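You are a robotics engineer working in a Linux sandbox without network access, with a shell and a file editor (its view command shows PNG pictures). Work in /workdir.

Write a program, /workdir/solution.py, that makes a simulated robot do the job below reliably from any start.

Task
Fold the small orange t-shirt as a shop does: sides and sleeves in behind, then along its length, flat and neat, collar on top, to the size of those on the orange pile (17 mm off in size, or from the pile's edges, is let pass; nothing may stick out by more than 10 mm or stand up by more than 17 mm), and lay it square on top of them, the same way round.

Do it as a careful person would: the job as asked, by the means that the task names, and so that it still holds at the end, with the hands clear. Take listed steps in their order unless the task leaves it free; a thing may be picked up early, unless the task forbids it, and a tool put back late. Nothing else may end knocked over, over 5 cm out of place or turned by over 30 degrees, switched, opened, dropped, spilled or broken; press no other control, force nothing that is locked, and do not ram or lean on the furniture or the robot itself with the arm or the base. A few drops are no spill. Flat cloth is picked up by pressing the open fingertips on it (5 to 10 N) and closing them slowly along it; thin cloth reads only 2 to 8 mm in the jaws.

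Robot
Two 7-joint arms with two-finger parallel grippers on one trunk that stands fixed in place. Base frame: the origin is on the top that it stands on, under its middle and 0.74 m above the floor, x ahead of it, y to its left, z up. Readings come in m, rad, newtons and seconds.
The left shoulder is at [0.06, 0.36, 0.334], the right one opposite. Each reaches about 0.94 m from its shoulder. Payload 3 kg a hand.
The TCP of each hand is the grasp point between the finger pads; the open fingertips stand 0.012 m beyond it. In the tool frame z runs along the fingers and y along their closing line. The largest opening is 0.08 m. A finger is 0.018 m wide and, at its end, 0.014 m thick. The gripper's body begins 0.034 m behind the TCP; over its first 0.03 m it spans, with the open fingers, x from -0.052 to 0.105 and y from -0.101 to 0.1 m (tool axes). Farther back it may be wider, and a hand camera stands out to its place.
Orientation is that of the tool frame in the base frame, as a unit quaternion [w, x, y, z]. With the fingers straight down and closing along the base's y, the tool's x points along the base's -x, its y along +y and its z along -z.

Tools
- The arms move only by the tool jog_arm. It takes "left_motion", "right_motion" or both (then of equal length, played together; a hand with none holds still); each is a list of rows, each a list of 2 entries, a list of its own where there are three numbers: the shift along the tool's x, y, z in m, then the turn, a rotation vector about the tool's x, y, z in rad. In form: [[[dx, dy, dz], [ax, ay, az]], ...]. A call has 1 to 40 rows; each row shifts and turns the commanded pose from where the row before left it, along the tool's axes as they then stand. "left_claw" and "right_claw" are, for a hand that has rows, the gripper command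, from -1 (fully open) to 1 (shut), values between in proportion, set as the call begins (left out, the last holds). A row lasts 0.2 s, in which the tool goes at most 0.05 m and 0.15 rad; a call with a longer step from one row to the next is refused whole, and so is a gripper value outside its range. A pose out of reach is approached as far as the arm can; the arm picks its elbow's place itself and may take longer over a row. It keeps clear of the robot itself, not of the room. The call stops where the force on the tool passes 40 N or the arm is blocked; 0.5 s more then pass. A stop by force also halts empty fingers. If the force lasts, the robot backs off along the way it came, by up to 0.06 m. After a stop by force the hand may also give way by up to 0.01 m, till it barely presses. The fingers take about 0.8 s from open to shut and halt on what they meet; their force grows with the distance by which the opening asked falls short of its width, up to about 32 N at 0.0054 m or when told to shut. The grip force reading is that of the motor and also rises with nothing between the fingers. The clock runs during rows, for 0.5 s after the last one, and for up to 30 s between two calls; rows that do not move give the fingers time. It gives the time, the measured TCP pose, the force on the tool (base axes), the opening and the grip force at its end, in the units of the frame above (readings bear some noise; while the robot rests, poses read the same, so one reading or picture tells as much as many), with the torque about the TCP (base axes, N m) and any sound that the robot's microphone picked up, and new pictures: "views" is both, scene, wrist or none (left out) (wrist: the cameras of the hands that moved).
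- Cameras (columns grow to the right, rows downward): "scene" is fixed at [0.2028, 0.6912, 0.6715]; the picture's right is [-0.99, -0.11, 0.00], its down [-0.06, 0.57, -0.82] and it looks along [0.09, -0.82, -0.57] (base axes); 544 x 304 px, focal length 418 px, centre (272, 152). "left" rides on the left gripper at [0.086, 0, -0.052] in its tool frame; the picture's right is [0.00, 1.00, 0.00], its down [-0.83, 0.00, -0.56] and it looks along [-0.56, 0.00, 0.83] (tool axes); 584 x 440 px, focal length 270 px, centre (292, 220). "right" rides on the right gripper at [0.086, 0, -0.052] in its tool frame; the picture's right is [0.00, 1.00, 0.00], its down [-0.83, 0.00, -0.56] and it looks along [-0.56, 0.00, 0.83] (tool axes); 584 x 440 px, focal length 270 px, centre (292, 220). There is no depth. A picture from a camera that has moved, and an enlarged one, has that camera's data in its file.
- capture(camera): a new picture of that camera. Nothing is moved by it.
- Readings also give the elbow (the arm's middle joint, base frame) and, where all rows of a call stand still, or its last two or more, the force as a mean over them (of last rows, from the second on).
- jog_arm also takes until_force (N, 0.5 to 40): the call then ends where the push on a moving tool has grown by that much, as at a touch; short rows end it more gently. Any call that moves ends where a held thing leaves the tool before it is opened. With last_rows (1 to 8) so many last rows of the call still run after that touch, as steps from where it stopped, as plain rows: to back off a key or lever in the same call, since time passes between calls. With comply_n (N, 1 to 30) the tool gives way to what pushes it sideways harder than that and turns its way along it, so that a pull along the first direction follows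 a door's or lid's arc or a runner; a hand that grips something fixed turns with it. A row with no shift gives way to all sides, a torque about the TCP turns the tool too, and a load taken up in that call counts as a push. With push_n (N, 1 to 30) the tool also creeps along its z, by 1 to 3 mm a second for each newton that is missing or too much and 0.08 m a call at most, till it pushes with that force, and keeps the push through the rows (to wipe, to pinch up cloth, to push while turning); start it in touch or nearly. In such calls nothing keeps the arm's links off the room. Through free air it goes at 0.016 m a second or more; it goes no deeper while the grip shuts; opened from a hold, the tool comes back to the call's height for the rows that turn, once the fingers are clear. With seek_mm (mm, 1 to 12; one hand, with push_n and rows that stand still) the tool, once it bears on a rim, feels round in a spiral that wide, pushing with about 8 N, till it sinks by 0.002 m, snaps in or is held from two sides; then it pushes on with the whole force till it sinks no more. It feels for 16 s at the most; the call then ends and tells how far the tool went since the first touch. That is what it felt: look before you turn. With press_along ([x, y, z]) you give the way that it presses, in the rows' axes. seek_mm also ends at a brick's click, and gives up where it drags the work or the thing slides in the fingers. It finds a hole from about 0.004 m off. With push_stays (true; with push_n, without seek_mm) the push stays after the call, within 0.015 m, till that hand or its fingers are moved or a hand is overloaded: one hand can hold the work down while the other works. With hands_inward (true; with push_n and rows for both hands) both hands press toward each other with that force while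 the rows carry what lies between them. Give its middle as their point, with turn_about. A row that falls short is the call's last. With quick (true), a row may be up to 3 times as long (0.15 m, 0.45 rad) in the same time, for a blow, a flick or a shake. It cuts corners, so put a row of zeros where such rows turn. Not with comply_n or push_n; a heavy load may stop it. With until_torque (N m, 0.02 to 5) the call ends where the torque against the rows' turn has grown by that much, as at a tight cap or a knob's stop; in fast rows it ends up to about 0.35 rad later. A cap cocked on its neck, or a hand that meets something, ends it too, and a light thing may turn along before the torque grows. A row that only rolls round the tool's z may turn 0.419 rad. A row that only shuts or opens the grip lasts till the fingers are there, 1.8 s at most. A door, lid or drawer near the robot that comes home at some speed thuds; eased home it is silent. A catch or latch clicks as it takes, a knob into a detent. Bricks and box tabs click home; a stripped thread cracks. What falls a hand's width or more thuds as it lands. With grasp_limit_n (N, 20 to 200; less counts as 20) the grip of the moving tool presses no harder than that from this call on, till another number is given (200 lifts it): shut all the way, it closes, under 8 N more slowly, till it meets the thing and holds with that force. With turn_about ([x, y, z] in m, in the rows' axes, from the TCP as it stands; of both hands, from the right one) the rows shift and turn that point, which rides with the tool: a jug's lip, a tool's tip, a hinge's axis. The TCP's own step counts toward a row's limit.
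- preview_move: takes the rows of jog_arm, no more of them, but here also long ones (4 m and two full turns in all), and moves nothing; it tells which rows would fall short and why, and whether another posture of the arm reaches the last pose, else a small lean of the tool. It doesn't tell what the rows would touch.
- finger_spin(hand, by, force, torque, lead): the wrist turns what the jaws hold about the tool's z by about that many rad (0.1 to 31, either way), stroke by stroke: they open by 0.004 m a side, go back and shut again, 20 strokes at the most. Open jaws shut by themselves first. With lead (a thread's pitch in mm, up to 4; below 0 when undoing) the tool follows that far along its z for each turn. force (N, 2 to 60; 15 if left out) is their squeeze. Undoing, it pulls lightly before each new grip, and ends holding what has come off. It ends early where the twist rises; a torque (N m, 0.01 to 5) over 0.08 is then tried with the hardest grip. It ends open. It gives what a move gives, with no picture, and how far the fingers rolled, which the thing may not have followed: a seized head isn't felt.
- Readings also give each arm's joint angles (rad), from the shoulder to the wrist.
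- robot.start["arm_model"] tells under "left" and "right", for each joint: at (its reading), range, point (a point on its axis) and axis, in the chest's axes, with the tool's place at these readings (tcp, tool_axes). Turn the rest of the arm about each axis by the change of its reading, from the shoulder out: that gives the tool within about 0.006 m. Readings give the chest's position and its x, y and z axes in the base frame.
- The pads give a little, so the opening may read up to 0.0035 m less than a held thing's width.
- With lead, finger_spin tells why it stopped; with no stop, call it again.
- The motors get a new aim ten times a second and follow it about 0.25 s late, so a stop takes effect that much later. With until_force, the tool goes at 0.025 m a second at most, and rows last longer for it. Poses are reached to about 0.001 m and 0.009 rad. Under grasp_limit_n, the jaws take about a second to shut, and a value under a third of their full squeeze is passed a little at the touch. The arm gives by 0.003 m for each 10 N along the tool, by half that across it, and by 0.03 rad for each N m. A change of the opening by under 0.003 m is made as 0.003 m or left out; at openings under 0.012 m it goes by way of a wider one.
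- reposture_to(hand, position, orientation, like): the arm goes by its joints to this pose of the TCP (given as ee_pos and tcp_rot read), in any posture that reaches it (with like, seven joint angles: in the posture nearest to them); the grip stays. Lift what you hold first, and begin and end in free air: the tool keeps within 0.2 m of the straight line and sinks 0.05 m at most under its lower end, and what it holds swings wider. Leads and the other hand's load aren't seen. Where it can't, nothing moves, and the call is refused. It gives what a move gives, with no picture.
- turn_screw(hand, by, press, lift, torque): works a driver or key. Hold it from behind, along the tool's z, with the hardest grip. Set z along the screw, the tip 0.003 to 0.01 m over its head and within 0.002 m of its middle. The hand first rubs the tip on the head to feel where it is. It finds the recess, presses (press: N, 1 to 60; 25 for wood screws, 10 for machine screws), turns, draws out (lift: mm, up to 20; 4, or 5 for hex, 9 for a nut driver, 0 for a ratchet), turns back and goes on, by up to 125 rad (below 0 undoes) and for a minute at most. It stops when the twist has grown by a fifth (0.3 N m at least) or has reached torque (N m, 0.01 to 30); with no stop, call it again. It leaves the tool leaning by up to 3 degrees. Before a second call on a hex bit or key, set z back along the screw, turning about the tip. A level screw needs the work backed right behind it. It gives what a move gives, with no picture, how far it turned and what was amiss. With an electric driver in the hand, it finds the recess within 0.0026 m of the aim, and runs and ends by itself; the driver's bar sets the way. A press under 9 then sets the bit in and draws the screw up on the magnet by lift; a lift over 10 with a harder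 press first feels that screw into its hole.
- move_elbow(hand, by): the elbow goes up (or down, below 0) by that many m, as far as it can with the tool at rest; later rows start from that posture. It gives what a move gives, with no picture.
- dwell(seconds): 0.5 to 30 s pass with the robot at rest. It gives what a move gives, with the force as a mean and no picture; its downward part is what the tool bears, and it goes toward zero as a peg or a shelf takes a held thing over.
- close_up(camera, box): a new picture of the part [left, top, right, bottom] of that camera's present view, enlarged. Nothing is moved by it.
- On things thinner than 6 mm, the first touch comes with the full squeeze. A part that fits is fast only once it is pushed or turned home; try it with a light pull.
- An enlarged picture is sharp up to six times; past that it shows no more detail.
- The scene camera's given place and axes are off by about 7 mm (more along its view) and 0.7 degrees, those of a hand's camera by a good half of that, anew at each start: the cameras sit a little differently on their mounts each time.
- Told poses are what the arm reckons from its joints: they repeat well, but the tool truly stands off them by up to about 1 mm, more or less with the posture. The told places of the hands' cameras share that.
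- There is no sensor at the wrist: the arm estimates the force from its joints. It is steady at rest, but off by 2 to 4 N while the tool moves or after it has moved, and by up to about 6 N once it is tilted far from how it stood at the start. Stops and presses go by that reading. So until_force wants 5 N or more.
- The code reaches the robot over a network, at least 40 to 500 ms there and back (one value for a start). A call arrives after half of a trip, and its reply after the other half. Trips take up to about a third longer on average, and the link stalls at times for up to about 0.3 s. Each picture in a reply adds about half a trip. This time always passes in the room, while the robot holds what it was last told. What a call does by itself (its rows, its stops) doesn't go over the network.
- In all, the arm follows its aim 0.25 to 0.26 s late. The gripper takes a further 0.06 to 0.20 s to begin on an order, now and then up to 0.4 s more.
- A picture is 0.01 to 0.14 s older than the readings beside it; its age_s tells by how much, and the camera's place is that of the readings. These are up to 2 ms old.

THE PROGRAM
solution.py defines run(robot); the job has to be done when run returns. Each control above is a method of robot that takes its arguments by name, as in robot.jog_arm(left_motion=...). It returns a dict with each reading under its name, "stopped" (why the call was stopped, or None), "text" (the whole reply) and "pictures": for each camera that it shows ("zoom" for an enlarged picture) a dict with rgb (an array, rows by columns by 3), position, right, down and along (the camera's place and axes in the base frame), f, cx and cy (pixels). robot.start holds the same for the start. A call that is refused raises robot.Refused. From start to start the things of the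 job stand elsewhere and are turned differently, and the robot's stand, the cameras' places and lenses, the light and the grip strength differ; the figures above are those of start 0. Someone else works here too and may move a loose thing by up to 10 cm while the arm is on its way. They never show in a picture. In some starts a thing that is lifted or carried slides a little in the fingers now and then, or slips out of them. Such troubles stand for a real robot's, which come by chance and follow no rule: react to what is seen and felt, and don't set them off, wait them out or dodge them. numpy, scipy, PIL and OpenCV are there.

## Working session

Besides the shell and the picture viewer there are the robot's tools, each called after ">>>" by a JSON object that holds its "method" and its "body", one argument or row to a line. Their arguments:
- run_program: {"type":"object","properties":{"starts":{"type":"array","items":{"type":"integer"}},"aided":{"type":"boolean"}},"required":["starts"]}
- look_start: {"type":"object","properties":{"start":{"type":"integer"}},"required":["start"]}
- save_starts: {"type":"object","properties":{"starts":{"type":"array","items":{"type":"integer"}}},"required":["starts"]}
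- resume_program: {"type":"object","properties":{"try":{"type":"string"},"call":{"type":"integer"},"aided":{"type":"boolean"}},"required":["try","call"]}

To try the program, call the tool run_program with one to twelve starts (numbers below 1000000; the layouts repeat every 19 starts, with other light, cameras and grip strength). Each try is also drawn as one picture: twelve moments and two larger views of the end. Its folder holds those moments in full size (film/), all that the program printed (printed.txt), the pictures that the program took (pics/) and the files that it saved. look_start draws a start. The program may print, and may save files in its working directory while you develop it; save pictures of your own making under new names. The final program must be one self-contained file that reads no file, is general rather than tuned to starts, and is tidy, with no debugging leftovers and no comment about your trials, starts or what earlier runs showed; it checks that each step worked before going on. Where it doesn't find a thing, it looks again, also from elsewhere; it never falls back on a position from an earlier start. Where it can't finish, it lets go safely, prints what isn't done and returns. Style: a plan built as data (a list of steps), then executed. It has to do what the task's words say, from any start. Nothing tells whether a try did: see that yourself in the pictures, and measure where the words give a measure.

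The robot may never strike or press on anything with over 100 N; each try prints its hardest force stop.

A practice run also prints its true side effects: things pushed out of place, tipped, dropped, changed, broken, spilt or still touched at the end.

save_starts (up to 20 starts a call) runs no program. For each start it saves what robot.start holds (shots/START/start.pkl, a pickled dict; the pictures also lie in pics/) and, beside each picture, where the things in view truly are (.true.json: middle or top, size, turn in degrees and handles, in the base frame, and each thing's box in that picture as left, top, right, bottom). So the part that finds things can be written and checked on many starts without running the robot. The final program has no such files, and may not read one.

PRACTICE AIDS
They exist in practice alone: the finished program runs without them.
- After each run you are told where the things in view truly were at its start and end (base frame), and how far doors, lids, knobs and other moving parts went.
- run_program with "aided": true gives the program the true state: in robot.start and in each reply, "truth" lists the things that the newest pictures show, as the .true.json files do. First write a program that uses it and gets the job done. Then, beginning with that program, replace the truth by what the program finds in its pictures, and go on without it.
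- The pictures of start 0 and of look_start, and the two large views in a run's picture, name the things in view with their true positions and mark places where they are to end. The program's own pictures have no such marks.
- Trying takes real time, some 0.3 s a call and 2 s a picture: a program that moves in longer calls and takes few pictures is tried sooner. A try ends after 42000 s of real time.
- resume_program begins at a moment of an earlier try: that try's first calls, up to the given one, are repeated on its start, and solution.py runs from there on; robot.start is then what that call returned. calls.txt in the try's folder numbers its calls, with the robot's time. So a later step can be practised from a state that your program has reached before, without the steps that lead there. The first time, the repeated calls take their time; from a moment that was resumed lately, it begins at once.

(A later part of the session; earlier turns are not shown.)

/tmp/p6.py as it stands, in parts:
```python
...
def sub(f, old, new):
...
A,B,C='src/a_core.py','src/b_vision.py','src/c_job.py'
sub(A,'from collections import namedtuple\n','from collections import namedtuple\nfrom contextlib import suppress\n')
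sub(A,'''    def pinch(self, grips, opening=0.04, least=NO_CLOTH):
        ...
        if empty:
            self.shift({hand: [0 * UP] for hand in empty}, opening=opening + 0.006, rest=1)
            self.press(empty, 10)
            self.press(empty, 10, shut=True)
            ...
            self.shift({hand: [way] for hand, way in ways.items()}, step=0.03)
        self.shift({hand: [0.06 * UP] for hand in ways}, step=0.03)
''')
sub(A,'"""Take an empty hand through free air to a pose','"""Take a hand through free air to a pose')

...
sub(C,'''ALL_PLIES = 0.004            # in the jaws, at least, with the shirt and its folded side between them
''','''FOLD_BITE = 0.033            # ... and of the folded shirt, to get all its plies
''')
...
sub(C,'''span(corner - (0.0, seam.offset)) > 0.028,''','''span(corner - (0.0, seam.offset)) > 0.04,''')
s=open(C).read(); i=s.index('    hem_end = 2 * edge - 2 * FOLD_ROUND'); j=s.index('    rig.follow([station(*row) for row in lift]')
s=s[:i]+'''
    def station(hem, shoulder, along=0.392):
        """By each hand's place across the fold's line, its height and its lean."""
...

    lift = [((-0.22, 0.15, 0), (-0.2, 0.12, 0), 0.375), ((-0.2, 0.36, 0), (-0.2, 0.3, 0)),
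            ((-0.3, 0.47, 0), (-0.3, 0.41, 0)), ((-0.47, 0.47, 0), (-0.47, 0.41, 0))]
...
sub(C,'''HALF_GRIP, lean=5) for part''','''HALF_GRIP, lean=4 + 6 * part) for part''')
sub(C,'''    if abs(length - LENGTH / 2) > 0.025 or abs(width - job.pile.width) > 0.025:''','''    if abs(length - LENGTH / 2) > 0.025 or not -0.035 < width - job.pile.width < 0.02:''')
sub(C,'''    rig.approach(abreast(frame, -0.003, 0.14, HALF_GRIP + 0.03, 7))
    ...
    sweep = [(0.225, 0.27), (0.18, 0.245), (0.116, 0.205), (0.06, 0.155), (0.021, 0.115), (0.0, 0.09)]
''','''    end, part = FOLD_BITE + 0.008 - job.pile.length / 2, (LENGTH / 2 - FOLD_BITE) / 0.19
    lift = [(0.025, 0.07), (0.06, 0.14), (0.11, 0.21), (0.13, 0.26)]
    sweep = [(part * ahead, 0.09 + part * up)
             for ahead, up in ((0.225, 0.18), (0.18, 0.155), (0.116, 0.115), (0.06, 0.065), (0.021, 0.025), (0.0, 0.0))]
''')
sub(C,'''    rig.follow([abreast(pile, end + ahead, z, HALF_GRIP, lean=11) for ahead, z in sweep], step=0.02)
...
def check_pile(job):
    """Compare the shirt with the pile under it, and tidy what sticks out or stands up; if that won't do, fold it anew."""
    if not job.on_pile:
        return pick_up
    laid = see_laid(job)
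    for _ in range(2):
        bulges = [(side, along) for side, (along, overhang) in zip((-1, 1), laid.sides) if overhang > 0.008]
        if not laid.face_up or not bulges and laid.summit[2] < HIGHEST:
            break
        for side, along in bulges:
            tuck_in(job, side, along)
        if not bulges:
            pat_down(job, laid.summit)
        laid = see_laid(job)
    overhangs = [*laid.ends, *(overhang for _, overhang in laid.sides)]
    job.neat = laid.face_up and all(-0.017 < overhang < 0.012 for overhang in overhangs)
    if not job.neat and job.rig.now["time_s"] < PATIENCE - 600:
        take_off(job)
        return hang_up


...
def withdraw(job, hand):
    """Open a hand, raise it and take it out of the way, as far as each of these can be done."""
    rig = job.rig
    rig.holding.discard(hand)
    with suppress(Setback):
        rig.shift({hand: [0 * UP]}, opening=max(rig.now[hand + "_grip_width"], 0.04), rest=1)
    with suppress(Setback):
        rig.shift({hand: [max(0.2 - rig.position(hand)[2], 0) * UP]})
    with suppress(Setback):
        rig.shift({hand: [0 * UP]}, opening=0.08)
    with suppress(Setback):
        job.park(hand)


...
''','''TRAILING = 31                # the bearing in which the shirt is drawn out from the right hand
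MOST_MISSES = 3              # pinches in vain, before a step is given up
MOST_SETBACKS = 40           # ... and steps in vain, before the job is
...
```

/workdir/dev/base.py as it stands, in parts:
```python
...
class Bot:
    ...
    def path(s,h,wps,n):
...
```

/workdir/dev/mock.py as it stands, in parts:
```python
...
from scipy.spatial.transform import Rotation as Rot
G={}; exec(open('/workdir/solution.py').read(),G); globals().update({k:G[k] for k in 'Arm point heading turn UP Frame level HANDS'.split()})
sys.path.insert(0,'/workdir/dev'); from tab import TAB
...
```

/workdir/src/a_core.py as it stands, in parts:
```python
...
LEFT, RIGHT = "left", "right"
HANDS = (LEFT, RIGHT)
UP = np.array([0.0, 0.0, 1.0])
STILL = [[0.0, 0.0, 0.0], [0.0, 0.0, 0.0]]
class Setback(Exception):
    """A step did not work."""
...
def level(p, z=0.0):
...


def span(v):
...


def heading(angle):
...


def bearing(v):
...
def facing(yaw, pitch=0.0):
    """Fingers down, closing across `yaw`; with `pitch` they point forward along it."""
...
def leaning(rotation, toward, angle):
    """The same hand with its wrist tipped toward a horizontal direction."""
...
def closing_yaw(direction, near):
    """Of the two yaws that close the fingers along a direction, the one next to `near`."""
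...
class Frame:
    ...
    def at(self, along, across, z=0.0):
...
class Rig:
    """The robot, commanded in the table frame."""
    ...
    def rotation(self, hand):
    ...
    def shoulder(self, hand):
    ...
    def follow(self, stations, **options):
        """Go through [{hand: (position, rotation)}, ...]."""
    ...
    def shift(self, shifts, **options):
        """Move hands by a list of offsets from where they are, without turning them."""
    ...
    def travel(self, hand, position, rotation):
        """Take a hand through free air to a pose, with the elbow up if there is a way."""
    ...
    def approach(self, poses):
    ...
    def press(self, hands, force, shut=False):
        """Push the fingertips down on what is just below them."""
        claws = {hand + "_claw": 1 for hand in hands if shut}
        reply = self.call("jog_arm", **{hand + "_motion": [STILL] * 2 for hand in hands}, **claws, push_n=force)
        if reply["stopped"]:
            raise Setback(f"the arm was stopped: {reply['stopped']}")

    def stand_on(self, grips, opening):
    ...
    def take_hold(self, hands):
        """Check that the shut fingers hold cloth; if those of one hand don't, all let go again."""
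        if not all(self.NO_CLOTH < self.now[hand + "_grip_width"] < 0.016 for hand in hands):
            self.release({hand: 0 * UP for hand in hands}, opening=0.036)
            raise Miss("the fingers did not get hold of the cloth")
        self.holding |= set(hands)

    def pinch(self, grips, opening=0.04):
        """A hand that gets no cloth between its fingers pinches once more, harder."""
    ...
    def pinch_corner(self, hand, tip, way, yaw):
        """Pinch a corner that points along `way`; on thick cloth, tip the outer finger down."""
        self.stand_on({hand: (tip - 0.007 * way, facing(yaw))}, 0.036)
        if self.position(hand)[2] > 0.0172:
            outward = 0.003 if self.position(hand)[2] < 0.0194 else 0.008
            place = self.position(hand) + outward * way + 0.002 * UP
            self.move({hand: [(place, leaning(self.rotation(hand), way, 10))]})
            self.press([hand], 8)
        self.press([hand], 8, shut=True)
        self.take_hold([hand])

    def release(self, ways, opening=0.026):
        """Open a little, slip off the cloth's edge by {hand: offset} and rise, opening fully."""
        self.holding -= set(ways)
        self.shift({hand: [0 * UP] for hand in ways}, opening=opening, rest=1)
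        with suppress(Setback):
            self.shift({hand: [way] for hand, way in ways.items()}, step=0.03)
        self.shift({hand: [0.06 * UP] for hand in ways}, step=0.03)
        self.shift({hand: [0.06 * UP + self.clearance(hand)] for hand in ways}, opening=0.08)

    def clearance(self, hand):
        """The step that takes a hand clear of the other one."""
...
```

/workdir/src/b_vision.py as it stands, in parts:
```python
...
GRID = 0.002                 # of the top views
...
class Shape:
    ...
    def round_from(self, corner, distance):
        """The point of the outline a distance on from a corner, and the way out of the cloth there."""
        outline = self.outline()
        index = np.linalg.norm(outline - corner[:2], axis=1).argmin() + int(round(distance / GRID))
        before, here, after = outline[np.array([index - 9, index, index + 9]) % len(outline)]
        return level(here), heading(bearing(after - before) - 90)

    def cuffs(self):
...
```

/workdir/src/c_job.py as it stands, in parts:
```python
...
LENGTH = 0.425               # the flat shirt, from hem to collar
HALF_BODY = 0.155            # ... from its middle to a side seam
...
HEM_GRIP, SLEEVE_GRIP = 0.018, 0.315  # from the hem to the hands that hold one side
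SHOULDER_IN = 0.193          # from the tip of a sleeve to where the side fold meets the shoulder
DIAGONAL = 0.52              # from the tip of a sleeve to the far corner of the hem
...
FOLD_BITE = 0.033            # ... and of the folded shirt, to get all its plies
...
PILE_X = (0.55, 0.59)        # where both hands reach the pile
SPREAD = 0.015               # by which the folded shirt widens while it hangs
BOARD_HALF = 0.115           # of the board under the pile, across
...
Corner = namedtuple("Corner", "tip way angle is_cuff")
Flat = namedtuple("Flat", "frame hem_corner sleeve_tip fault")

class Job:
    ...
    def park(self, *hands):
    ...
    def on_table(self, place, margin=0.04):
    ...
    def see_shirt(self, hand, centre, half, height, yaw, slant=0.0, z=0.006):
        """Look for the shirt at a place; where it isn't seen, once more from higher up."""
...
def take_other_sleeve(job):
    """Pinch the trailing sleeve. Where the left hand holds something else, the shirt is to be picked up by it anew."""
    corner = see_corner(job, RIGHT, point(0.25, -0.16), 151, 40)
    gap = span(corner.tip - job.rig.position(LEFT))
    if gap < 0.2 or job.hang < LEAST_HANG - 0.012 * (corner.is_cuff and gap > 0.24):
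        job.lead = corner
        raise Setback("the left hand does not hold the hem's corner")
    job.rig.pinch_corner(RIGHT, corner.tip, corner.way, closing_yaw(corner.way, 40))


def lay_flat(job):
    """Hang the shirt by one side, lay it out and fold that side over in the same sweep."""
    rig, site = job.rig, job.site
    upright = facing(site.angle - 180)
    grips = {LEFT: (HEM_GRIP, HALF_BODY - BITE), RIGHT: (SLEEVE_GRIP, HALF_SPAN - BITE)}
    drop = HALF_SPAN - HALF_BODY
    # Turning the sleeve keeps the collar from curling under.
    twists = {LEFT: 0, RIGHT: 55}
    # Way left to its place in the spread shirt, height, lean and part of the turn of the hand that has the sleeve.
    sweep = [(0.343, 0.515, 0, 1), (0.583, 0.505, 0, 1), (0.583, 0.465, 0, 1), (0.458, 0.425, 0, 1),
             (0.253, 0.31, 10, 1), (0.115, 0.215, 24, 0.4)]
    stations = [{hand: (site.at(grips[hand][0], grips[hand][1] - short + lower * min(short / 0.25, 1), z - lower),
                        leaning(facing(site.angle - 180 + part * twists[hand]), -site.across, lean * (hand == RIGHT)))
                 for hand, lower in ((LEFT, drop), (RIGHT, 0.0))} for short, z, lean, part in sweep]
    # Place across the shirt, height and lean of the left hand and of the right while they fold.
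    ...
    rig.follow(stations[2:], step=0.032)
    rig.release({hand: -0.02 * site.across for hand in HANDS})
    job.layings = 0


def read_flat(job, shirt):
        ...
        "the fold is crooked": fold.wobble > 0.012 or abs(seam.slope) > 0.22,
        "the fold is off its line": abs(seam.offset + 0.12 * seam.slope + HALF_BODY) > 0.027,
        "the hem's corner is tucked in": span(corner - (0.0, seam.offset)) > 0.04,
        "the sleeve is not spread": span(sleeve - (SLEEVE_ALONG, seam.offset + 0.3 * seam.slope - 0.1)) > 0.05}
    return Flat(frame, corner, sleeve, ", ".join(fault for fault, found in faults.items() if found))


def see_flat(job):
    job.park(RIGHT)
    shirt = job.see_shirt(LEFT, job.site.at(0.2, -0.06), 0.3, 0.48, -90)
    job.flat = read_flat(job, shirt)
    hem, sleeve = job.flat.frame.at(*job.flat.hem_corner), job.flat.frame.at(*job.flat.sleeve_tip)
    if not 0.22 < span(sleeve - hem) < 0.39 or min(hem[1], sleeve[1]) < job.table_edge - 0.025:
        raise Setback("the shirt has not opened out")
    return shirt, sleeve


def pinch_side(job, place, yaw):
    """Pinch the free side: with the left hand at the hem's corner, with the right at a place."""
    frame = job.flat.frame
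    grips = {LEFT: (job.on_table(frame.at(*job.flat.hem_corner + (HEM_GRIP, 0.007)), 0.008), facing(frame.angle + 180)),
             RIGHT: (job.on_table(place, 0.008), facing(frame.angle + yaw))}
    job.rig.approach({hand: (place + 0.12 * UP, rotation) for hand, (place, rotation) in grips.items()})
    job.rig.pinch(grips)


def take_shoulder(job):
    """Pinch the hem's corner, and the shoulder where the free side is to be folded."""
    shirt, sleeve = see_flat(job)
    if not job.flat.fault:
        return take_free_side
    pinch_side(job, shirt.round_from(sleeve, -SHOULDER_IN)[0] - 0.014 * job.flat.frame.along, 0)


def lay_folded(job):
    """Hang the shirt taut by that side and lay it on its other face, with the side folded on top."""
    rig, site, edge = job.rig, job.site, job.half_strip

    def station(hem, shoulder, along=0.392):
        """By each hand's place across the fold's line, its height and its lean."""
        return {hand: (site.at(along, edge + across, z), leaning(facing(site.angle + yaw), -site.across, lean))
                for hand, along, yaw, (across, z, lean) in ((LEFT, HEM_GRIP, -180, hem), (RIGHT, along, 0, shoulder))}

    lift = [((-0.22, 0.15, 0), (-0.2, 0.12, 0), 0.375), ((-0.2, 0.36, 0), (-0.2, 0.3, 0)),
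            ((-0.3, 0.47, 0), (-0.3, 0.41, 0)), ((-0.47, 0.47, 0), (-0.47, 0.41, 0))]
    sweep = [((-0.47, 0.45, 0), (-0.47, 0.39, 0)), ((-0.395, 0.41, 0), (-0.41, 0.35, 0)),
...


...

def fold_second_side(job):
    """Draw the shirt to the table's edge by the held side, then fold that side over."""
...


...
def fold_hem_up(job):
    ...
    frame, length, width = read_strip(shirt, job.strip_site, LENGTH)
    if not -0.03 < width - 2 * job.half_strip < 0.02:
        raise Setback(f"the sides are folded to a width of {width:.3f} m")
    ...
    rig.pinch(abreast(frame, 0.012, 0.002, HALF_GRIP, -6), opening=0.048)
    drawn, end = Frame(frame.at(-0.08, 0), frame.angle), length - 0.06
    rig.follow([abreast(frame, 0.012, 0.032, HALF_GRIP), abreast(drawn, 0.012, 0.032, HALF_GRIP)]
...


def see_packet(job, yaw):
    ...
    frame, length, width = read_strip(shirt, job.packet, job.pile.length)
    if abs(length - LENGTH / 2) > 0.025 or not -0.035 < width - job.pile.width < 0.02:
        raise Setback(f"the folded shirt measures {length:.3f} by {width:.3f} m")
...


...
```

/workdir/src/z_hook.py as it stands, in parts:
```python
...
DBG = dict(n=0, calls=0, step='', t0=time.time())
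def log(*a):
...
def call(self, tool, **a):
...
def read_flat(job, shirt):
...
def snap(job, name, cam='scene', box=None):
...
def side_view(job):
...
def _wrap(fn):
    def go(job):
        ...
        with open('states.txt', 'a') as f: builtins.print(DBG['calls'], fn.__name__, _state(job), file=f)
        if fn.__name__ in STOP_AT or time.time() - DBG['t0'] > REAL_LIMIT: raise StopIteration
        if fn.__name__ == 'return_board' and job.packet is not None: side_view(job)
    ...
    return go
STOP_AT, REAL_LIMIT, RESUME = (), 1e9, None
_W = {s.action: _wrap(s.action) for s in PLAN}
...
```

View /tmp/v.png

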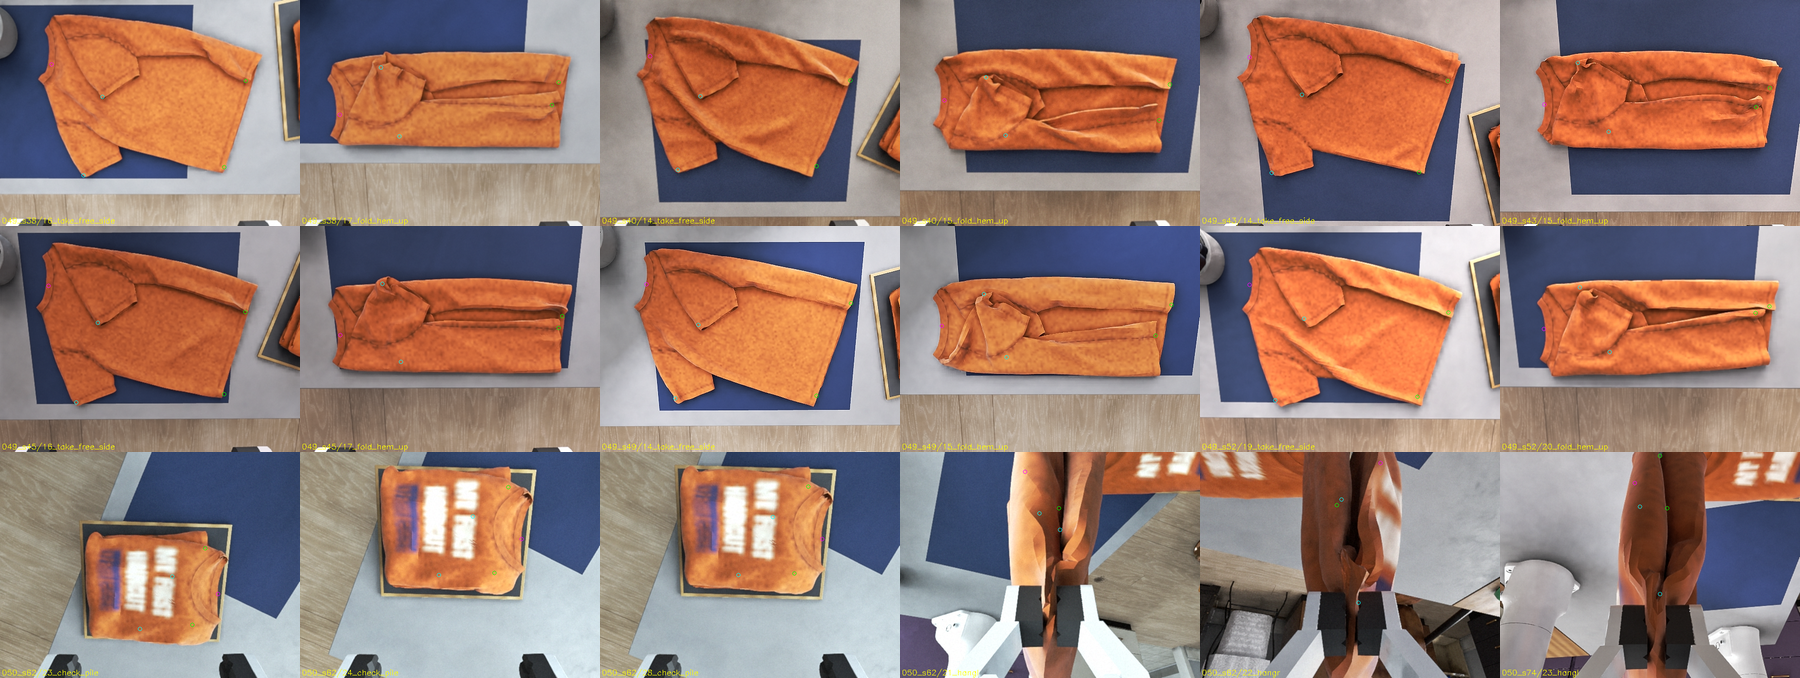

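```bash
cd /workdir; cp -r src /tmp/src_bak_7; cat > /tmp/p9.py <<'EOF'
exec(open('/tmp/p6.py').read().split("sub(A,'from coll")[0])
sub(A,'''        """Push the fingertips down on what is just below them."""
        claws = {hand + "_claw": 1 for hand in hands if shut}
        reply = self.call("jog_arm", **{hand + "_motion": [STILL] * 2 for hand in hands}, **claws, push_n=force)
        if reply["stopped"]:
            raise Setback(f"the arm was stopped: {reply['stopped']}")
''','''        """Push the fingertips down on what is just below them; where thick cloth stops them, once more."""
        claws = {hand + "_claw": 1 for hand in hands if shut}
        for _ in range(2):
            reply = self.call("jog_arm", **{hand + "_motion": [STILL] * 2 for hand in hands}, **claws, push_n=force)
            if not reply["stopped"]:
                return
        raise Setback(f"the arm was stopped: {reply['stopped']}")

    def reopen(self, hands, opening):
        """Open the fingers where they are, rising first so that a leaning one stays off the table."""
        self.shift({hand: [0.006 * UP] for hand in hands})
        self.shift({hand: [0 * UP] for hand in hands}, opening=opening, rest=1)
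''')
sub(A,'''            self.release({hand: 0 * UP for hand in hands}, opening=0.036)
''','''            self.reopen(hands, 0.036)
            self.rise(hands)
''')
sub(A,'''            self.shift({hand: [0 * UP] for hand in empty}, opening=opening + 0.006, rest=1)
''','''            self.reopen(empty, opening + 0.006)
''')
sub(A,'''leaning(self.rotation(hand), way, 10))]})''','''leaning(self.rotation(hand), way, 9))]})''')
sub(A,'''        """Open a little, slip off the cloth's edge by {hand: offset} and rise, opening fully."""''','''        """Open a little, slip off the cloth's edge by {hand: offset} and rise."""''')
sub(A,'''        self.shift({hand: [0.06 * UP] for hand in ways}, step=0.03)
        self.shift({hand: [0.06 * UP + self.clearance(hand)] for hand in ways}, opening=0.08)
''','''        self.rise(ways)

    def rise(self, hands):
        """Take empty hands up from the cloth, and then open them fully."""
        self.shift({hand: [0.06 * UP] for hand in hands}, step=0.03)
        self.shift({hand: [0.06 * UP + self.clearance(hand)] for hand in hands}, opening=0.08)
''')
sub(C,'''        rig.shift({hand: [0 * UP]}, opening=max(rig.now[hand + "_grip_width"], 0.04), rest=1)
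''','''        rig.reopen([hand], max(rig.now[hand + "_grip_width"], 0.036))
''')
sub(C,'SHOULDER_IN = 0.193','SHOULDER_IN = 0.184')
sub(C,'SPREAD = 0.015','SPREAD = 0.011')
sub(C,'FOLD_BITE = 0.033','FOLD_BITE = 0.032')
s=open(C).read(); i=s.index('    lift = [((-0.22, 0.15, 0)'); j=s.index('    rig.follow([station(*row) for row in lift]')
s=s[:i]+'''    lift = [((-0.22, 0.14, 0), (-0.2, 0.12, 0), 0.375), ((-0.2, 0.34, 0), (-0.2, 0.3, 0)),
            ((-0.3, 0.45, 0), (-0.3, 0.41, 0)), ((-0.47, 0.45, 0), (-0.47, 0.41, 0))]
    sweep = [((-0.47, 0.43, 0), (-0.47, 0.39, 0)), ((-0.40, 0.39, 0), (-0.41, 0.35, 0)),
             ((-0.255, 0.29, 0), (-0.28, 0.26, 8)), ((-0.115, 0.185, 0), (-0.15, 0.16, 18)),
             ((-0.025, 0.115, 0), (-0.06, 0.085, 22)), ((0.008, 0.082, 0), (-0.018, 0.05, 22)),
             ((0.013, 0.05, 0), (-0.004, 0.034, 22)), ((-0.007, 0.045, 3), (-0.004, 0.03, 22)),
             ((-0.05, 0.033, 6), (-0.009, 0.024, 22), 0.39), ((-0.06, 0.024, 8), (-0.012, 0.022, 22), 0.388)]
'''+s[j:]
open(C,'w').write(s)
sub(C,'Flat = namedtuple("Flat", "frame hem_corner sleeve_tip fault")','Flat = namedtuple("Flat", "frame length hem_corner sleeve_tip fault")')
sub(C,'return Flat(frame, corner, sleeve,','return Flat(frame, top - hem, corner, sleeve,')
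sub(C,'abs(seam.offset + 0.12 * seam.slope + HALF_BODY) > 0.027','not -0.033 < seam.offset + 0.12 * seam.slope + HALF_BODY < 0.022')
sub(C,'''    rig.release({hand: -0.02 * site.across for hand in HANDS})
    job.layings = 0
''','''    rig.release({hand: -0.02 * site.across for hand in HANDS})
    job.layings += 1
''')
sub(C,'''    job.rig.pinch_corner(RIGHT, corner.tip, corner.way, closing_yaw(corner.way, 40))
''','''    job.rig.pinch_corner(RIGHT, corner.tip, corner.way, closing_yaw(corner.way, 40))
    job.layings = 0
''')
s=open(C).read(); i=s.index('def see_flat'); j=s.index('def lay_folded')
s=s[:i]+'''def see_flat(job):
    job.park(RIGHT)
    shirt = job.see_shirt(LEFT, job.site.at(0.2, -0.06), 0.3, 0.48, -90)
    job.flat = flat = read_flat(job, shirt)
    hem, sleeve = flat.frame.at(*flat.hem_corner), flat.frame.at(*flat.sleeve_tip)
    if not 0.22 < span(sleeve - hem) < 0.39 or min(hem[1], sleeve[1]) < job.table_edge - 0.025:
        raise Setback("the shirt has not opened out")
    if flat.fault and job.layings >= MOST_LAYINGS:
        raise Setback(flat.fault)
    return shirt


def pinch_side(job, shoulder=None):
    """Pinch the free side: with the left hand at the hem's corner, with the right at the sleeve's tip or the shoulder."""
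    frame, _, hem_corner, sleeve_tip, _ = job.flat
    place, yaw = (frame.at(*sleeve_tip + (-0.006, 0.008)), 180) if shoulder is None else (shoulder, 0)
    grips = {LEFT: (job.on_table(frame.at(*hem_corner + (HEM_GRIP, 0.007)), 0.008), facing(frame.angle + 180)),
             RIGHT: (job.on_table(place, 0.008), facing(frame.angle + yaw))}
    job.rig.approach({hand: (place + 0.12 * UP, rotation) for hand, (place, rotation) in grips.items()})
    job.rig.pinch(grips)


def take_shoulder(job):
    """Pinch the hem's corner, and the shoulder where the free side is to be folded.

    Where the collar has turned in, the shirt is taken by the sleeve instead and laid flat once more.
    """
    shirt = see_flat(job)
    frame, length, _, sleeve_tip, fault = job.flat
    if not fault:
        return take_free_side
    if length < LENGTH - 0.027:
        pinch_side(job)
        return lay_flat
    pinch_side(job, shirt.round_from(frame.at(*sleeve_tip), -SHOULDER_IN)[0] - 0.014 * frame.along)


'''+s[j:]
i=s.index('    see_flat(job)\n    frame, _, sleeve, fault'); j=s.index('def fold_second_side')
s=s[:i]+'''    see_flat(job)
    if job.flat.fault:
        return take_shoulder
    pinch_side(job)


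'''+s[j:]
open(C,'w').write(s)
sub(C,'''MOST_MISSES = 3 ''','''MOST_LAYINGS = 5             # of the spread shirt, before it is picked up anew
MOST_MISSES = 3 ''')
sub(C,'''    if not -0.03 < width - 2 * job.half_strip < 0.02:''','''    if not -0.025 < width - 2 * job.half_strip < 0.02:''')
sub(C,'frame.angle), length - 0.06','frame.angle), length - 0.042')
sub(C,'abs(length - LENGTH / 2) > 0.025 or','not -0.035 < length - job.pile.length < 0.02 or')
sub(C,'end, part = FOLD_BITE + 0.008 - job.pile.length / 2, (LENGTH / 2 - FOLD_BITE) / 0.19','end = FOLD_BITE + 0.004 - job.pile.length / 2')
sub(C,'''    sweep = [(part * ahead, 0.09 + part * up)
             for ahead, up in ((0.225, 0.18), (0.18, 0.155), (0.116, 0.115), (0.06, 0.065), (0.021, 0.025), (0.0, 0.0))]
''','''    sweep = [(0.216, 0.263), (0.173, 0.239), (0.111, 0.2), (0.058, 0.152), (0.02, 0.114), (0.0, 0.09)]
''')
sub(C,'''    overhangs = [*laid.ends, *(overhang for _, overhang in laid.sides)]
    job.neat = laid.face_up and all(-0.017 < overhang < 0.012 for overhang in overhangs)
''','''    overhangs = np.array([laid.ends, [overhang for _, overhang in laid.sides]])
    job.neat = laid.face_up and -0.017 < overhangs.min() and overhangs.max() < 0.013 and np.abs(overhangs.sum(1)).max() < 0.017
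''')
sub(B,'''        """The point of the outline a distance on from a corner, and the way out of the cloth there."""
        outline = self.outline()
        index = np.linalg.norm(outline - corner[:2], axis=1).argmin() + int(round(distance / GRID))
        before, here, after = outline[np.array([index - 9, index, index + 9]) % len(outline)]
        return level(here), heading(bearing(after - before) - 90)
''','''        """The point of the outline a distance on from a corner."""
        outline = self.outline()
        index = np.linalg.norm(outline - corner[:2], axis=1).argmin() + int(round(distance / GRID))
        return level(outline[index % len(outline)])
''')
sub(C,'-SHOULDER_IN)[0] - 0.014','-SHOULDER_IN) - 0.014')
EOF
python3 /tmp/p9.py
cat > src/t_batch.py <<'EOF'

_let_go = let_go
def let_go(job):
    snap(job, 'fail')
    if job.rig.now['time_s'] > 330: raise StopIteration
    _let_go(job)
def take_off(job):
    side_view(job); raise StopIteration
_see_laid = see_laid
def see_laid(job):
    if job.tidyings == 0:
        side_view(job)
        R = facing(-90, 40); cam = level(job.pile.frame.origin, 0.15) - 0.25 * heading(-90)
        try: job.rig.travel(LEFT, cam - R @ Rig.CAMERA, R); snap(job, 'end', LEFT, [120, 90, 464, 350])
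        except Setback as e: log('   end view failed', e)
    return _see_laid(job)
EOF
python3 - <<'EOF'
import sys; sys.path.insert(0,'/workdir')
s=open('/workdir/src/z_hook.py').read()
s=s.replace("if fn.__name__ in STOP_AT or time.time() - DBG['t0'] > REAL_LIMIT: raise StopIteration","if fn.__name__ in STOP_AT or time.time() - DBG['t0'] > REAL_LIMIT or (rig.now['time_s'] > SIM_LIMIT and fn.__name__ in ('pick_up', 'hang_up', 'take_shoulder')): raise StopIteration")
s=s.replace("STOP_AT, REAL_LIMIT, RESUME = (), 1e9, None","STOP_AT, REAL_LIMIT, SIM_LIMIT, RESUME = (), 1e9, 1e9, None")
open('/workdir/src/z_hook.py','w').write(s)
EOF
echo "SIM_LIMIT = 380" >> src/t_batch.py
src/mk.sh z_hook.py t_batch.py; timeout 500 python3 dev/mock.py 0 7 17 2>&1 | grep -v "'arms') (0.00[0-9]\|elbow left lay_d" | cut -c1-200 | head -30; tail -5 /tmp/mock/log.txt
```

```text
  board fetch_board left [ 0.85  -0.041  0.015] reach 0.642 [-0.33  0.73 -0.04  1.86  0.17  0.68 -2.68]
0 t=434
    ('lay_flat', 'rpole') (0.003, 80, [0.23, 0.04, 0.15], [1.62, 0.25, -0.19, 2.31, 1.05, 0.42, -0.12])
  board fetch_board left [ 0.857 -0.154  0.015] reach 0.706 [-0.2   0.89 -0.02  1.55  0.06  0.85 -2.94]
  no IK check_pile right [ 0.43  -0.12   0.167]
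  no IK check_pile right [ 0.43  -0.12   0.167]
7 t=419
    ('lay_flat', 'rpole') (-0.001, 263, [0.23, 0.05, 0.15], [1.63, 0.26, -0.18, 2.3, 1.04, 0.42, -0.1])
  board fetch_board left [ 0.854 -0.301  0.016] reach 0.792 [-0.04  1.24 -0.02  0.88  0.09  1.16 -2.76]
17 t=433
    ('take_fold', 'arms') (0.0, 513, [0.19, -0.13, 0.03], [1.24, 0.4, -0.07, 2.52, -0.32, 0.28, 0.7])
   pic 92_check_pile None
   laid [-0.009 -0.01 ] [ 0.    -0.004 -0.    -0.003] summit [-0.062  0.   ] 0.102 up True pile [ 0.603 -0.259  0.   ] 72 [0.225 0.187]
   snap side None
STOPPED
END real 7
```

```bash
cd /workdir; sed -i 's/^MOST_LAYINGS = 5 /MOST_LAYINGS = 4 /; s/not -0.035 < width - job.pile.width < 0.02/not -0.028 < width - job.pile.width < 0.02/' src/c_job.py; src/mk.sh z_hook.py t_batch.py; timeout 500 python3 dev/mock.py 9 2>&1 | grep -v "'arms') (0.00[0-9]\|elbow left lay_d" | cut -c1-200 | head; grep -n "MOST_LAYINGS\|-0.028 <" solution.py
```

```text
  board fetch_board left [ 0.857 -0.075  0.015] reach 0.656 [-0.29  0.77 -0.04  1.79  0.23  0.68 -2.37]
9 t=422
699:MOST_LAYINGS = 4             # of the spread shirt, before it is picked up anew
1063:    if flat.fault and job.layings >= MOST_LAYINGS:
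1174:    if not -0.035 < length - job.pile.length < 0.02 or not -0.028 < width - job.pile.width < 0.02:
```

>>> {"method": "run_program", "body": {
  "starts": [78,79,80,82,84,85,86,87,90,91,92,94],
  "aided": true
}}

```text
start 78: the program ran to its end; ended at 353 s after 201 calls; force stops 0; side effects: kt tee is still touched; picture: runs/051_start78/film.png
truly, at the start (base frame, m): small orange t-shirt middle [0.333, 0.108, 0.022], its own corners (two of the hem, then the upper outer ends) [[0.388, 0.105, 0.003], [0.326, 0.104, 0.002], [0.332, 0.178, 0.001], [0.319, -0.015, 0.001]], the middle of its top edge [0.276, 0.097, 0.002], 22% lying open; folded orange t-shirt middle [0.67, 0.362, 0.037], turned 23.0 degrees; folded orange t-shirt middle [0.661, 0.365, 0.016], turned 20.0 degrees; shirt board middle [0.664, 0.365, 0.003], turned 22.0 degrees
truly, at the end (base frame, m): small orange t-shirt middle [0.364, 0.008, 0.036], its own corners (two of the hem, then the upper outer ends) [[0.293, 0.053, 0.003], [0.389, 0.122, 0.002], [0.397, 0.008, 0.001], [0.391, 0.022, 0.031]], the middle of its top edge [0.354, 0.115, 0.032], 18% lying open; folded orange t-shirt middle [0.67, 0.362, 0.037], turned 23.0 degrees; folded orange t-shirt middle [0.661, 0.365, 0.016], turned 20.0 degrees; shirt board middle [0.664, 0.365, 0.003], turned 22.0 degrees

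start 79: the program ran to its end; ended at 383 s after 187 calls; force stops 0; side effects: none; picture: runs/051_start79/film.png
truly, at the start (base frame, m): small orange t-shirt middle [0.41, 0.063, 0.022], its own corners (two of the hem, then the upper outer ends) [[0.465, 0.068, 0.003], [0.404, 0.059, 0.002], [0.401, 0.133, 0.001], [0.411, -0.06, 0.002]], the middle of its top edge [0.355, 0.046, 0.002], 21% lying open; folded orange t-shirt middle [0.593, 0.224, 0.037], turned 37.0 degrees; folded orange t-shirt middle [0.588, 0.234, 0.016], turned 35.0 degrees; shirt board middle [0.586, 0.225, 0.003], turned 36.0 degrees
truly, at the end (base frame, m): small orange t-shirt middle [0.614, 0.215, 0.062], its own corners (two of the hem, then the upper outer ends) [[0.48, 0.232, 0.06], [0.588, 0.332, 0.054], [0.56, 0.224, 0.06], [0.666, 0.246, 0.072]], the middle of its top edge [0.547, 0.306, 0.05], 26% lying open

start 80: the program ran to its end; ended at 421 s after 187 calls; force stops 0; side effects: none; picture: runs/051_start80/film.png
truly, at the start (base frame, m): small orange t-shirt middle [0.325, 0.08, 0.022], its own corners (two of the hem, then the upper outer ends) [[0.373, 0.051, 0.003], [0.318, 0.08, 0.002], [0.358, 0.142, 0.001], [0.254, -0.021, 0.002]], the middle of its top edge [0.27, 0.098, 0.002], 22% lying open; folded orange t-shirt middle [0.551, 0.309, 0.037], turned 69.0 degrees; folded orange t-shirt middle [0.541, 0.309, 0.016], turned 67.0 degrees; shirt board middle [0.545, 0.306, 0.003], turned 68.0 degrees
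truly, at the end (base frame, m): small orange t-shirt middle [0.566, 0.28, 0.062], its own corners (two of the hem, then the upper outer ends) [[0.441, 0.226, 0.058], [0.48, 0.348, 0.049], [0.531, 0.224, 0.064], [0.576, 0.332, 0.068]], the middle of its top edge [0.458, 0.301, 0.052], 25% lying open; folded orange t-shirt middle [0.548, 0.287, 0.037], turned 73.0 degrees; folded orange t-shirt middle [0.541, 0.288, 0.016], turned 71.0 degrees; shirt board middle [0.542, 0.284, 0.003], turned 72.0 degrees

start 82: the program ran to its end; ended at 431 s after 221 calls; force stops 2, the hardest at 53 N; side effects: kt board was pushed out of place; kt tee is still touched; picture: runs/051_start82/film.png
truly, at the start (base frame, m): small orange t-shirt middle [0.281, 0.017, 0.022], its own corners (two of the hem, then the upper outer ends) [[0.336, 0.005, 0.003], [0.274, 0.015, 0.002], [0.292, 0.086, 0.001], [0.247, -0.101, 0.002]], the middle of its top edge [0.223, 0.017, 0.002], 22% lying open; folded orange t-shirt middle [0.564, 0.268, 0.037], turned 59.0 degrees; folded orange t-shirt middle [0.548, 0.266, 0.016], turned 56.0 degrees; shirt board middle [0.557, 0.267, 0.003], turned 57.0 degrees
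truly, at the end (base frame, m): small orange t-shirt middle [0.463, 0.146, 0.021], its own corners (two of the hem, then the upper outer ends) [[0.581, 0.045, 0.004], [0.584, 0.051, 0.009], [0.398, 0.206, 0.001], [0.343, 0.057, 0.001]], the middle of its top edge [0.351, 0.276, 0.093], 39% lying open; folded orange t-shirt middle [0.61, 0.372, 0.016], turned 58.0 degrees; folded orange t-shirt middle [0.625, 0.374, 0.037], turned 61.0 degrees; shirt board middle [0.618, 0.372, 0.003], turned 60.0 degrees

start 84: the program ran to its end; ended at 372 s after 197 calls; force stops 0; side effects: none; picture: runs/051_start84/film.png
truly, at the start (base frame, m): small orange t-shirt middle [0.315, 0.054, 0.022], its own corners (two of the hem, then the upper outer ends) [[0.368, 0.036, 0.003], [0.308, 0.053, 0.002], [0.334, 0.122, 0.001], [0.269, -0.06, 0.002]], the middle of its top edge [0.258, 0.06, 0.002], 22% lying open; folded orange t-shirt middle [0.496, 0.227, 0.037], turned 55.0 degrees; folded orange t-shirt middle [0.48, 0.226, 0.016], turned 53.0 degrees; shirt board middle [0.489, 0.226, 0.003], turned 54.0 degrees
truly, at the end (base frame, m): small orange t-shirt middle [0.531, 0.217, 0.061], its own corners (two of the hem, then the upper outer ends) [[0.414, 0.23, 0.049], [0.463, 0.306, 0.055], [0.479, 0.172, 0.057], [0.542, 0.26, 0.066]], the middle of its top edge [0.419, 0.245, 0.058], 27% lying open; folded orange t-shirt middle [0.513, 0.225, 0.037], turned 61.0 degrees; folded orange t-shirt middle [0.498, 0.224, 0.016], turned 59.0 degrees; shirt board middle [0.506, 0.224, 0.003], turned 60.0 degrees

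start 85: the program ran to its end; ended at 466 s after 213 calls; force stops 0; side effects: kt board was pushed out of place; picture: runs/051_start85/film.png
truly, at the start (base frame, m): small orange t-shirt middle [0.322, 0.066, 0.022], its own corners (two of the hem, then the upper outer ends) [[0.364, 0.03, 0.003], [0.315, 0.067, 0.002], [0.364, 0.122, 0.001], [0.236, -0.023, 0.002]], the middle of its top edge [0.27, 0.093, 0.002], 22% lying open; folded orange t-shirt middle [0.589, 0.31, 0.037], turned 74.0 degrees; folded orange t-shirt middle [0.582, 0.311, 0.016], turned 71.0 degrees; shirt board middle [0.583, 0.307, 0.003], turned 73.0 degrees
truly, at the end (base frame, m): small orange t-shirt middle [0.593, 0.265, 0.062], its own corners (two of the hem, then the upper outer ends) [[0.487, 0.168, 0.041], [0.522, 0.335, 0.051], [0.528, 0.237, 0.053], [0.594, 0.335, 0.075]], the middle of its top edge [0.48, 0.284, 0.049], 29% lying open; folded orange t-shirt middle [0.587, 0.257, 0.037], turned 81.0 degrees; folded orange t-shirt middle [0.574, 0.258, 0.016], turned 75.0 degrees; shirt board middle [0.575, 0.255, 0.003], turned 76.0 degrees

start 86: the program ran to its end; ended at 395 s after 187 calls; force stops 0; side effects: none; picture: runs/051_start86/film.png
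truly, at the start (base frame, m): small orange t-shirt middle [0.467, 0.026, 0.022], its own corners (two of the hem, then the upper outer ends) [[0.522, 0.019, 0.003], [0.461, 0.023, 0.002], [0.472, 0.096, 0.001], [0.443, -0.095, 0.002]], the middle of its top edge [0.41, 0.021, 0.002], 22% lying open; folded orange t-shirt middle [0.593, 0.248, 0.037], turned 38.0 degrees; folded orange t-shirt middle [0.589, 0.258, 0.016], turned 35.0 degrees; shirt board middle [0.586, 0.249, 0.003], turned 36.0 degrees
truly, at the end (base frame, m): small orange t-shirt middle [0.605, 0.231, 0.062], its own corners (two of the hem, then the upper outer ends) [[0.497, 0.272, 0.054], [0.584, 0.32, 0.051], [0.534, 0.214, 0.06], [0.637, 0.275, 0.066]], the middle of its top edge [0.526, 0.313, 0.049], 26% lying open; folded orange t-shirt middle [0.598, 0.239, 0.037], turned 41.0 degrees; folded orange t-shirt middle [0.592, 0.247, 0.016], turned 39.0 degrees

start 87: the program ran to its end; ended at 444 s after 187 calls; force stops 0; side effects: none; picture: runs/051_start87/film.png
truly, at the start (base frame, m): small orange t-shirt middle [0.405, 0.122, 0.022], its own corners (two of the hem, then the upper outer ends) [[0.457, 0.103, 0.003], [0.398, 0.12, 0.002], [0.424, 0.189, 0.001], [0.356, 0.009, 0.002]], the middle of its top edge [0.347, 0.129, 0.002], 22% lying open; folded orange t-shirt middle [0.634, 0.386, 0.037], turned 60.0 degrees; folded orange t-shirt middle [0.618, 0.384, 0.016], turned 57.0 degrees; shirt board middle [0.627, 0.384, 0.003], turned 59.0 degrees
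truly, at the end (base frame, m): small orange t-shirt middle [0.644, 0.387, 0.062], its own corners (two of the hem, then the upper outer ends) [[0.564, 0.371, 0.05], [0.616, 0.494, 0.049], [0.608, 0.402, 0.052], [0.642, 0.437, 0.068]], the middle of its top edge [0.525, 0.435, 0.049], 29% lying open; folded orange t-shirt middle [0.628, 0.39, 0.037], turned 66.0 degrees; folded orange t-shirt middle [0.616, 0.391, 0.016], turned 63.0 degrees; shirt board middle [0.621, 0.39, 0.003], turned 64.0 degrees

start 90: the program ran to its end; ended at 393 s after 190 calls; force stops 1, the hardest at 55 N; side effects: none; picture: runs/051_start90/film.png
truly, at the start (base frame, m): small orange t-shirt middle [0.248, 0.156, 0.022], its own corners (two of the hem, then the upper outer ends) [[0.298, 0.132, 0.003], [0.241, 0.155, 0.002], [0.275, 0.22, 0.001], [0.187, 0.049, 0.002]], the middle of its top edge [0.192, 0.169, 0.002], 22% lying open; folded orange t-shirt middle [0.51, 0.29, 0.037], turned 60.0 degrees; folded orange t-shirt middle [0.494, 0.288, 0.016], turned 58.0 degrees; shirt board middle [0.503, 0.289, 0.003], turned 59.0 degrees
truly, at the end (base frame, m): small orange t-shirt middle [0.526, 0.289, 0.062], its own corners (two of the hem, then the upper outer ends) [[0.391, 0.262, 0.059], [0.449, 0.35, 0.066], [0.46, 0.254, 0.055], [0.554, 0.335, 0.066]], the middle of its top edge [0.424, 0.333, 0.061], 26% lying open; folded orange t-shirt middle [0.517, 0.289, 0.037], turned 65.0 degrees; folded orange t-shirt middle [0.504, 0.289, 0.016], turned 62.0 degrees; shirt board middle [0.51, 0.288, 0.003], turned 64.0 degrees

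start 91: the program ran to its end; ended at 418 s after 201 calls; force stops 0; side effects: none; picture: runs/051_start91/film.png
truly, at the start (base frame, m): small orange t-shirt middle [0.289, 0.151, 0.022], its own corners (two of the hem, then the upper outer ends) [[0.342, 0.134, 0.003], [0.282, 0.149, 0.002], [0.307, 0.219, 0.001], [0.244, 0.036, 0.002]], the middle of its top edge [0.232, 0.156, 0.002], 22% lying open; folded orange t-shirt middle [0.561, 0.423, 0.037], turned 66.0 degrees; folded orange t-shirt middle [0.549, 0.423, 0.016], turned 63.0 degrees; shirt board middle [0.554, 0.421, 0.003], turned 65.0 degrees
truly, at the end (base frame, m): small orange t-shirt middle [0.565, 0.43, 0.062], its own corners (two of the hem, then the upper outer ends) [[0.429, 0.372, 0.056], [0.46, 0.465, 0.058], [0.525, 0.368, 0.064], [0.603, 0.492, 0.062]], the middle of its top edge [0.465, 0.471, 0.063], 26% lying open; folded orange t-shirt middle [0.549, 0.428, 0.037], turned 73.0 degrees; folded orange t-shirt middle [0.54, 0.428, 0.016], turned 71.0 degrees; shirt board middle [0.541, 0.424, 0.003], turned 73.0 degrees

start 92: the program ran to its end; ended at 386 s after 187 calls; force stops 0; side effects: none; picture: runs/051_start92/film.png
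truly, at the start (base frame, m): small orange t-shirt middle [0.389, 0.03, 0.022], its own corners (two of the hem, then the upper outer ends) [[0.445, 0.028, 0.003], [0.383, 0.026, 0.002], [0.387, 0.1, 0.001], [0.378, -0.093, 0.002]], the middle of its top edge [0.332, 0.019, 0.002], 22% lying open; folded orange t-shirt middle [0.645, 0.24, 0.037], turned 45.0 degrees; folded orange t-shirt middle [0.635, 0.245, 0.016], turned 43.0 degrees; shirt board middle [0.638, 0.24, 0.003], turned 44.0 degrees
truly, at the end (base frame, m): small orange t-shirt middle [0.636, 0.207, 0.061], its own corners (two of the hem, then the upper outer ends) [[0.496, 0.215, 0.052], [0.594, 0.324, 0.055], [0.57, 0.158, 0.063], [0.67, 0.245, 0.06]], the middle of its top edge [0.559, 0.287, 0.05], 27% lying open

start 94: the program ran to its end; ended at 407 s after 205 calls; force stops 0; side effects: none; picture: runs/051_start94/film.png
truly, at the start (base frame, m): small orange t-shirt middle [0.213, -0.051, 0.022], its own corners (two of the hem, then the upper outer ends) [[0.262, -0.078, 0.003], [0.206, -0.051, 0.002], [0.243, 0.012, 0.001], [0.147, -0.155, 0.002]], the middle of its top edge [0.157, -0.035, 0.002], 22% lying open; folded orange t-shirt middle [0.422, 0.192, 0.037], turned 57.0 degrees; folded orange t-shirt middle [0.406, 0.19, 0.016], turned 54.0 degrees; shirt board middle [0.415, 0.191, 0.003], turned 56.0 degrees
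truly, at the end (base frame, m): small orange t-shirt middle [0.464, 0.183, 0.062], its own corners (two of the hem, then the upper outer ends) [[0.355, 0.179, 0.049], [0.414, 0.279, 0.05], [0.418, 0.15, 0.065], [0.447, 0.228, 0.068]], the middle of its top edge [0.349, 0.221, 0.049], 28% lying open; folded orange t-shirt middle [0.448, 0.187, 0.037], turned 65.0 degrees; folded orange t-shirt middle [0.436, 0.187, 0.016], turned 63.0 degrees; shirt board middle [0.441, 0.185, 0.003], turned 64.0 degrees
```

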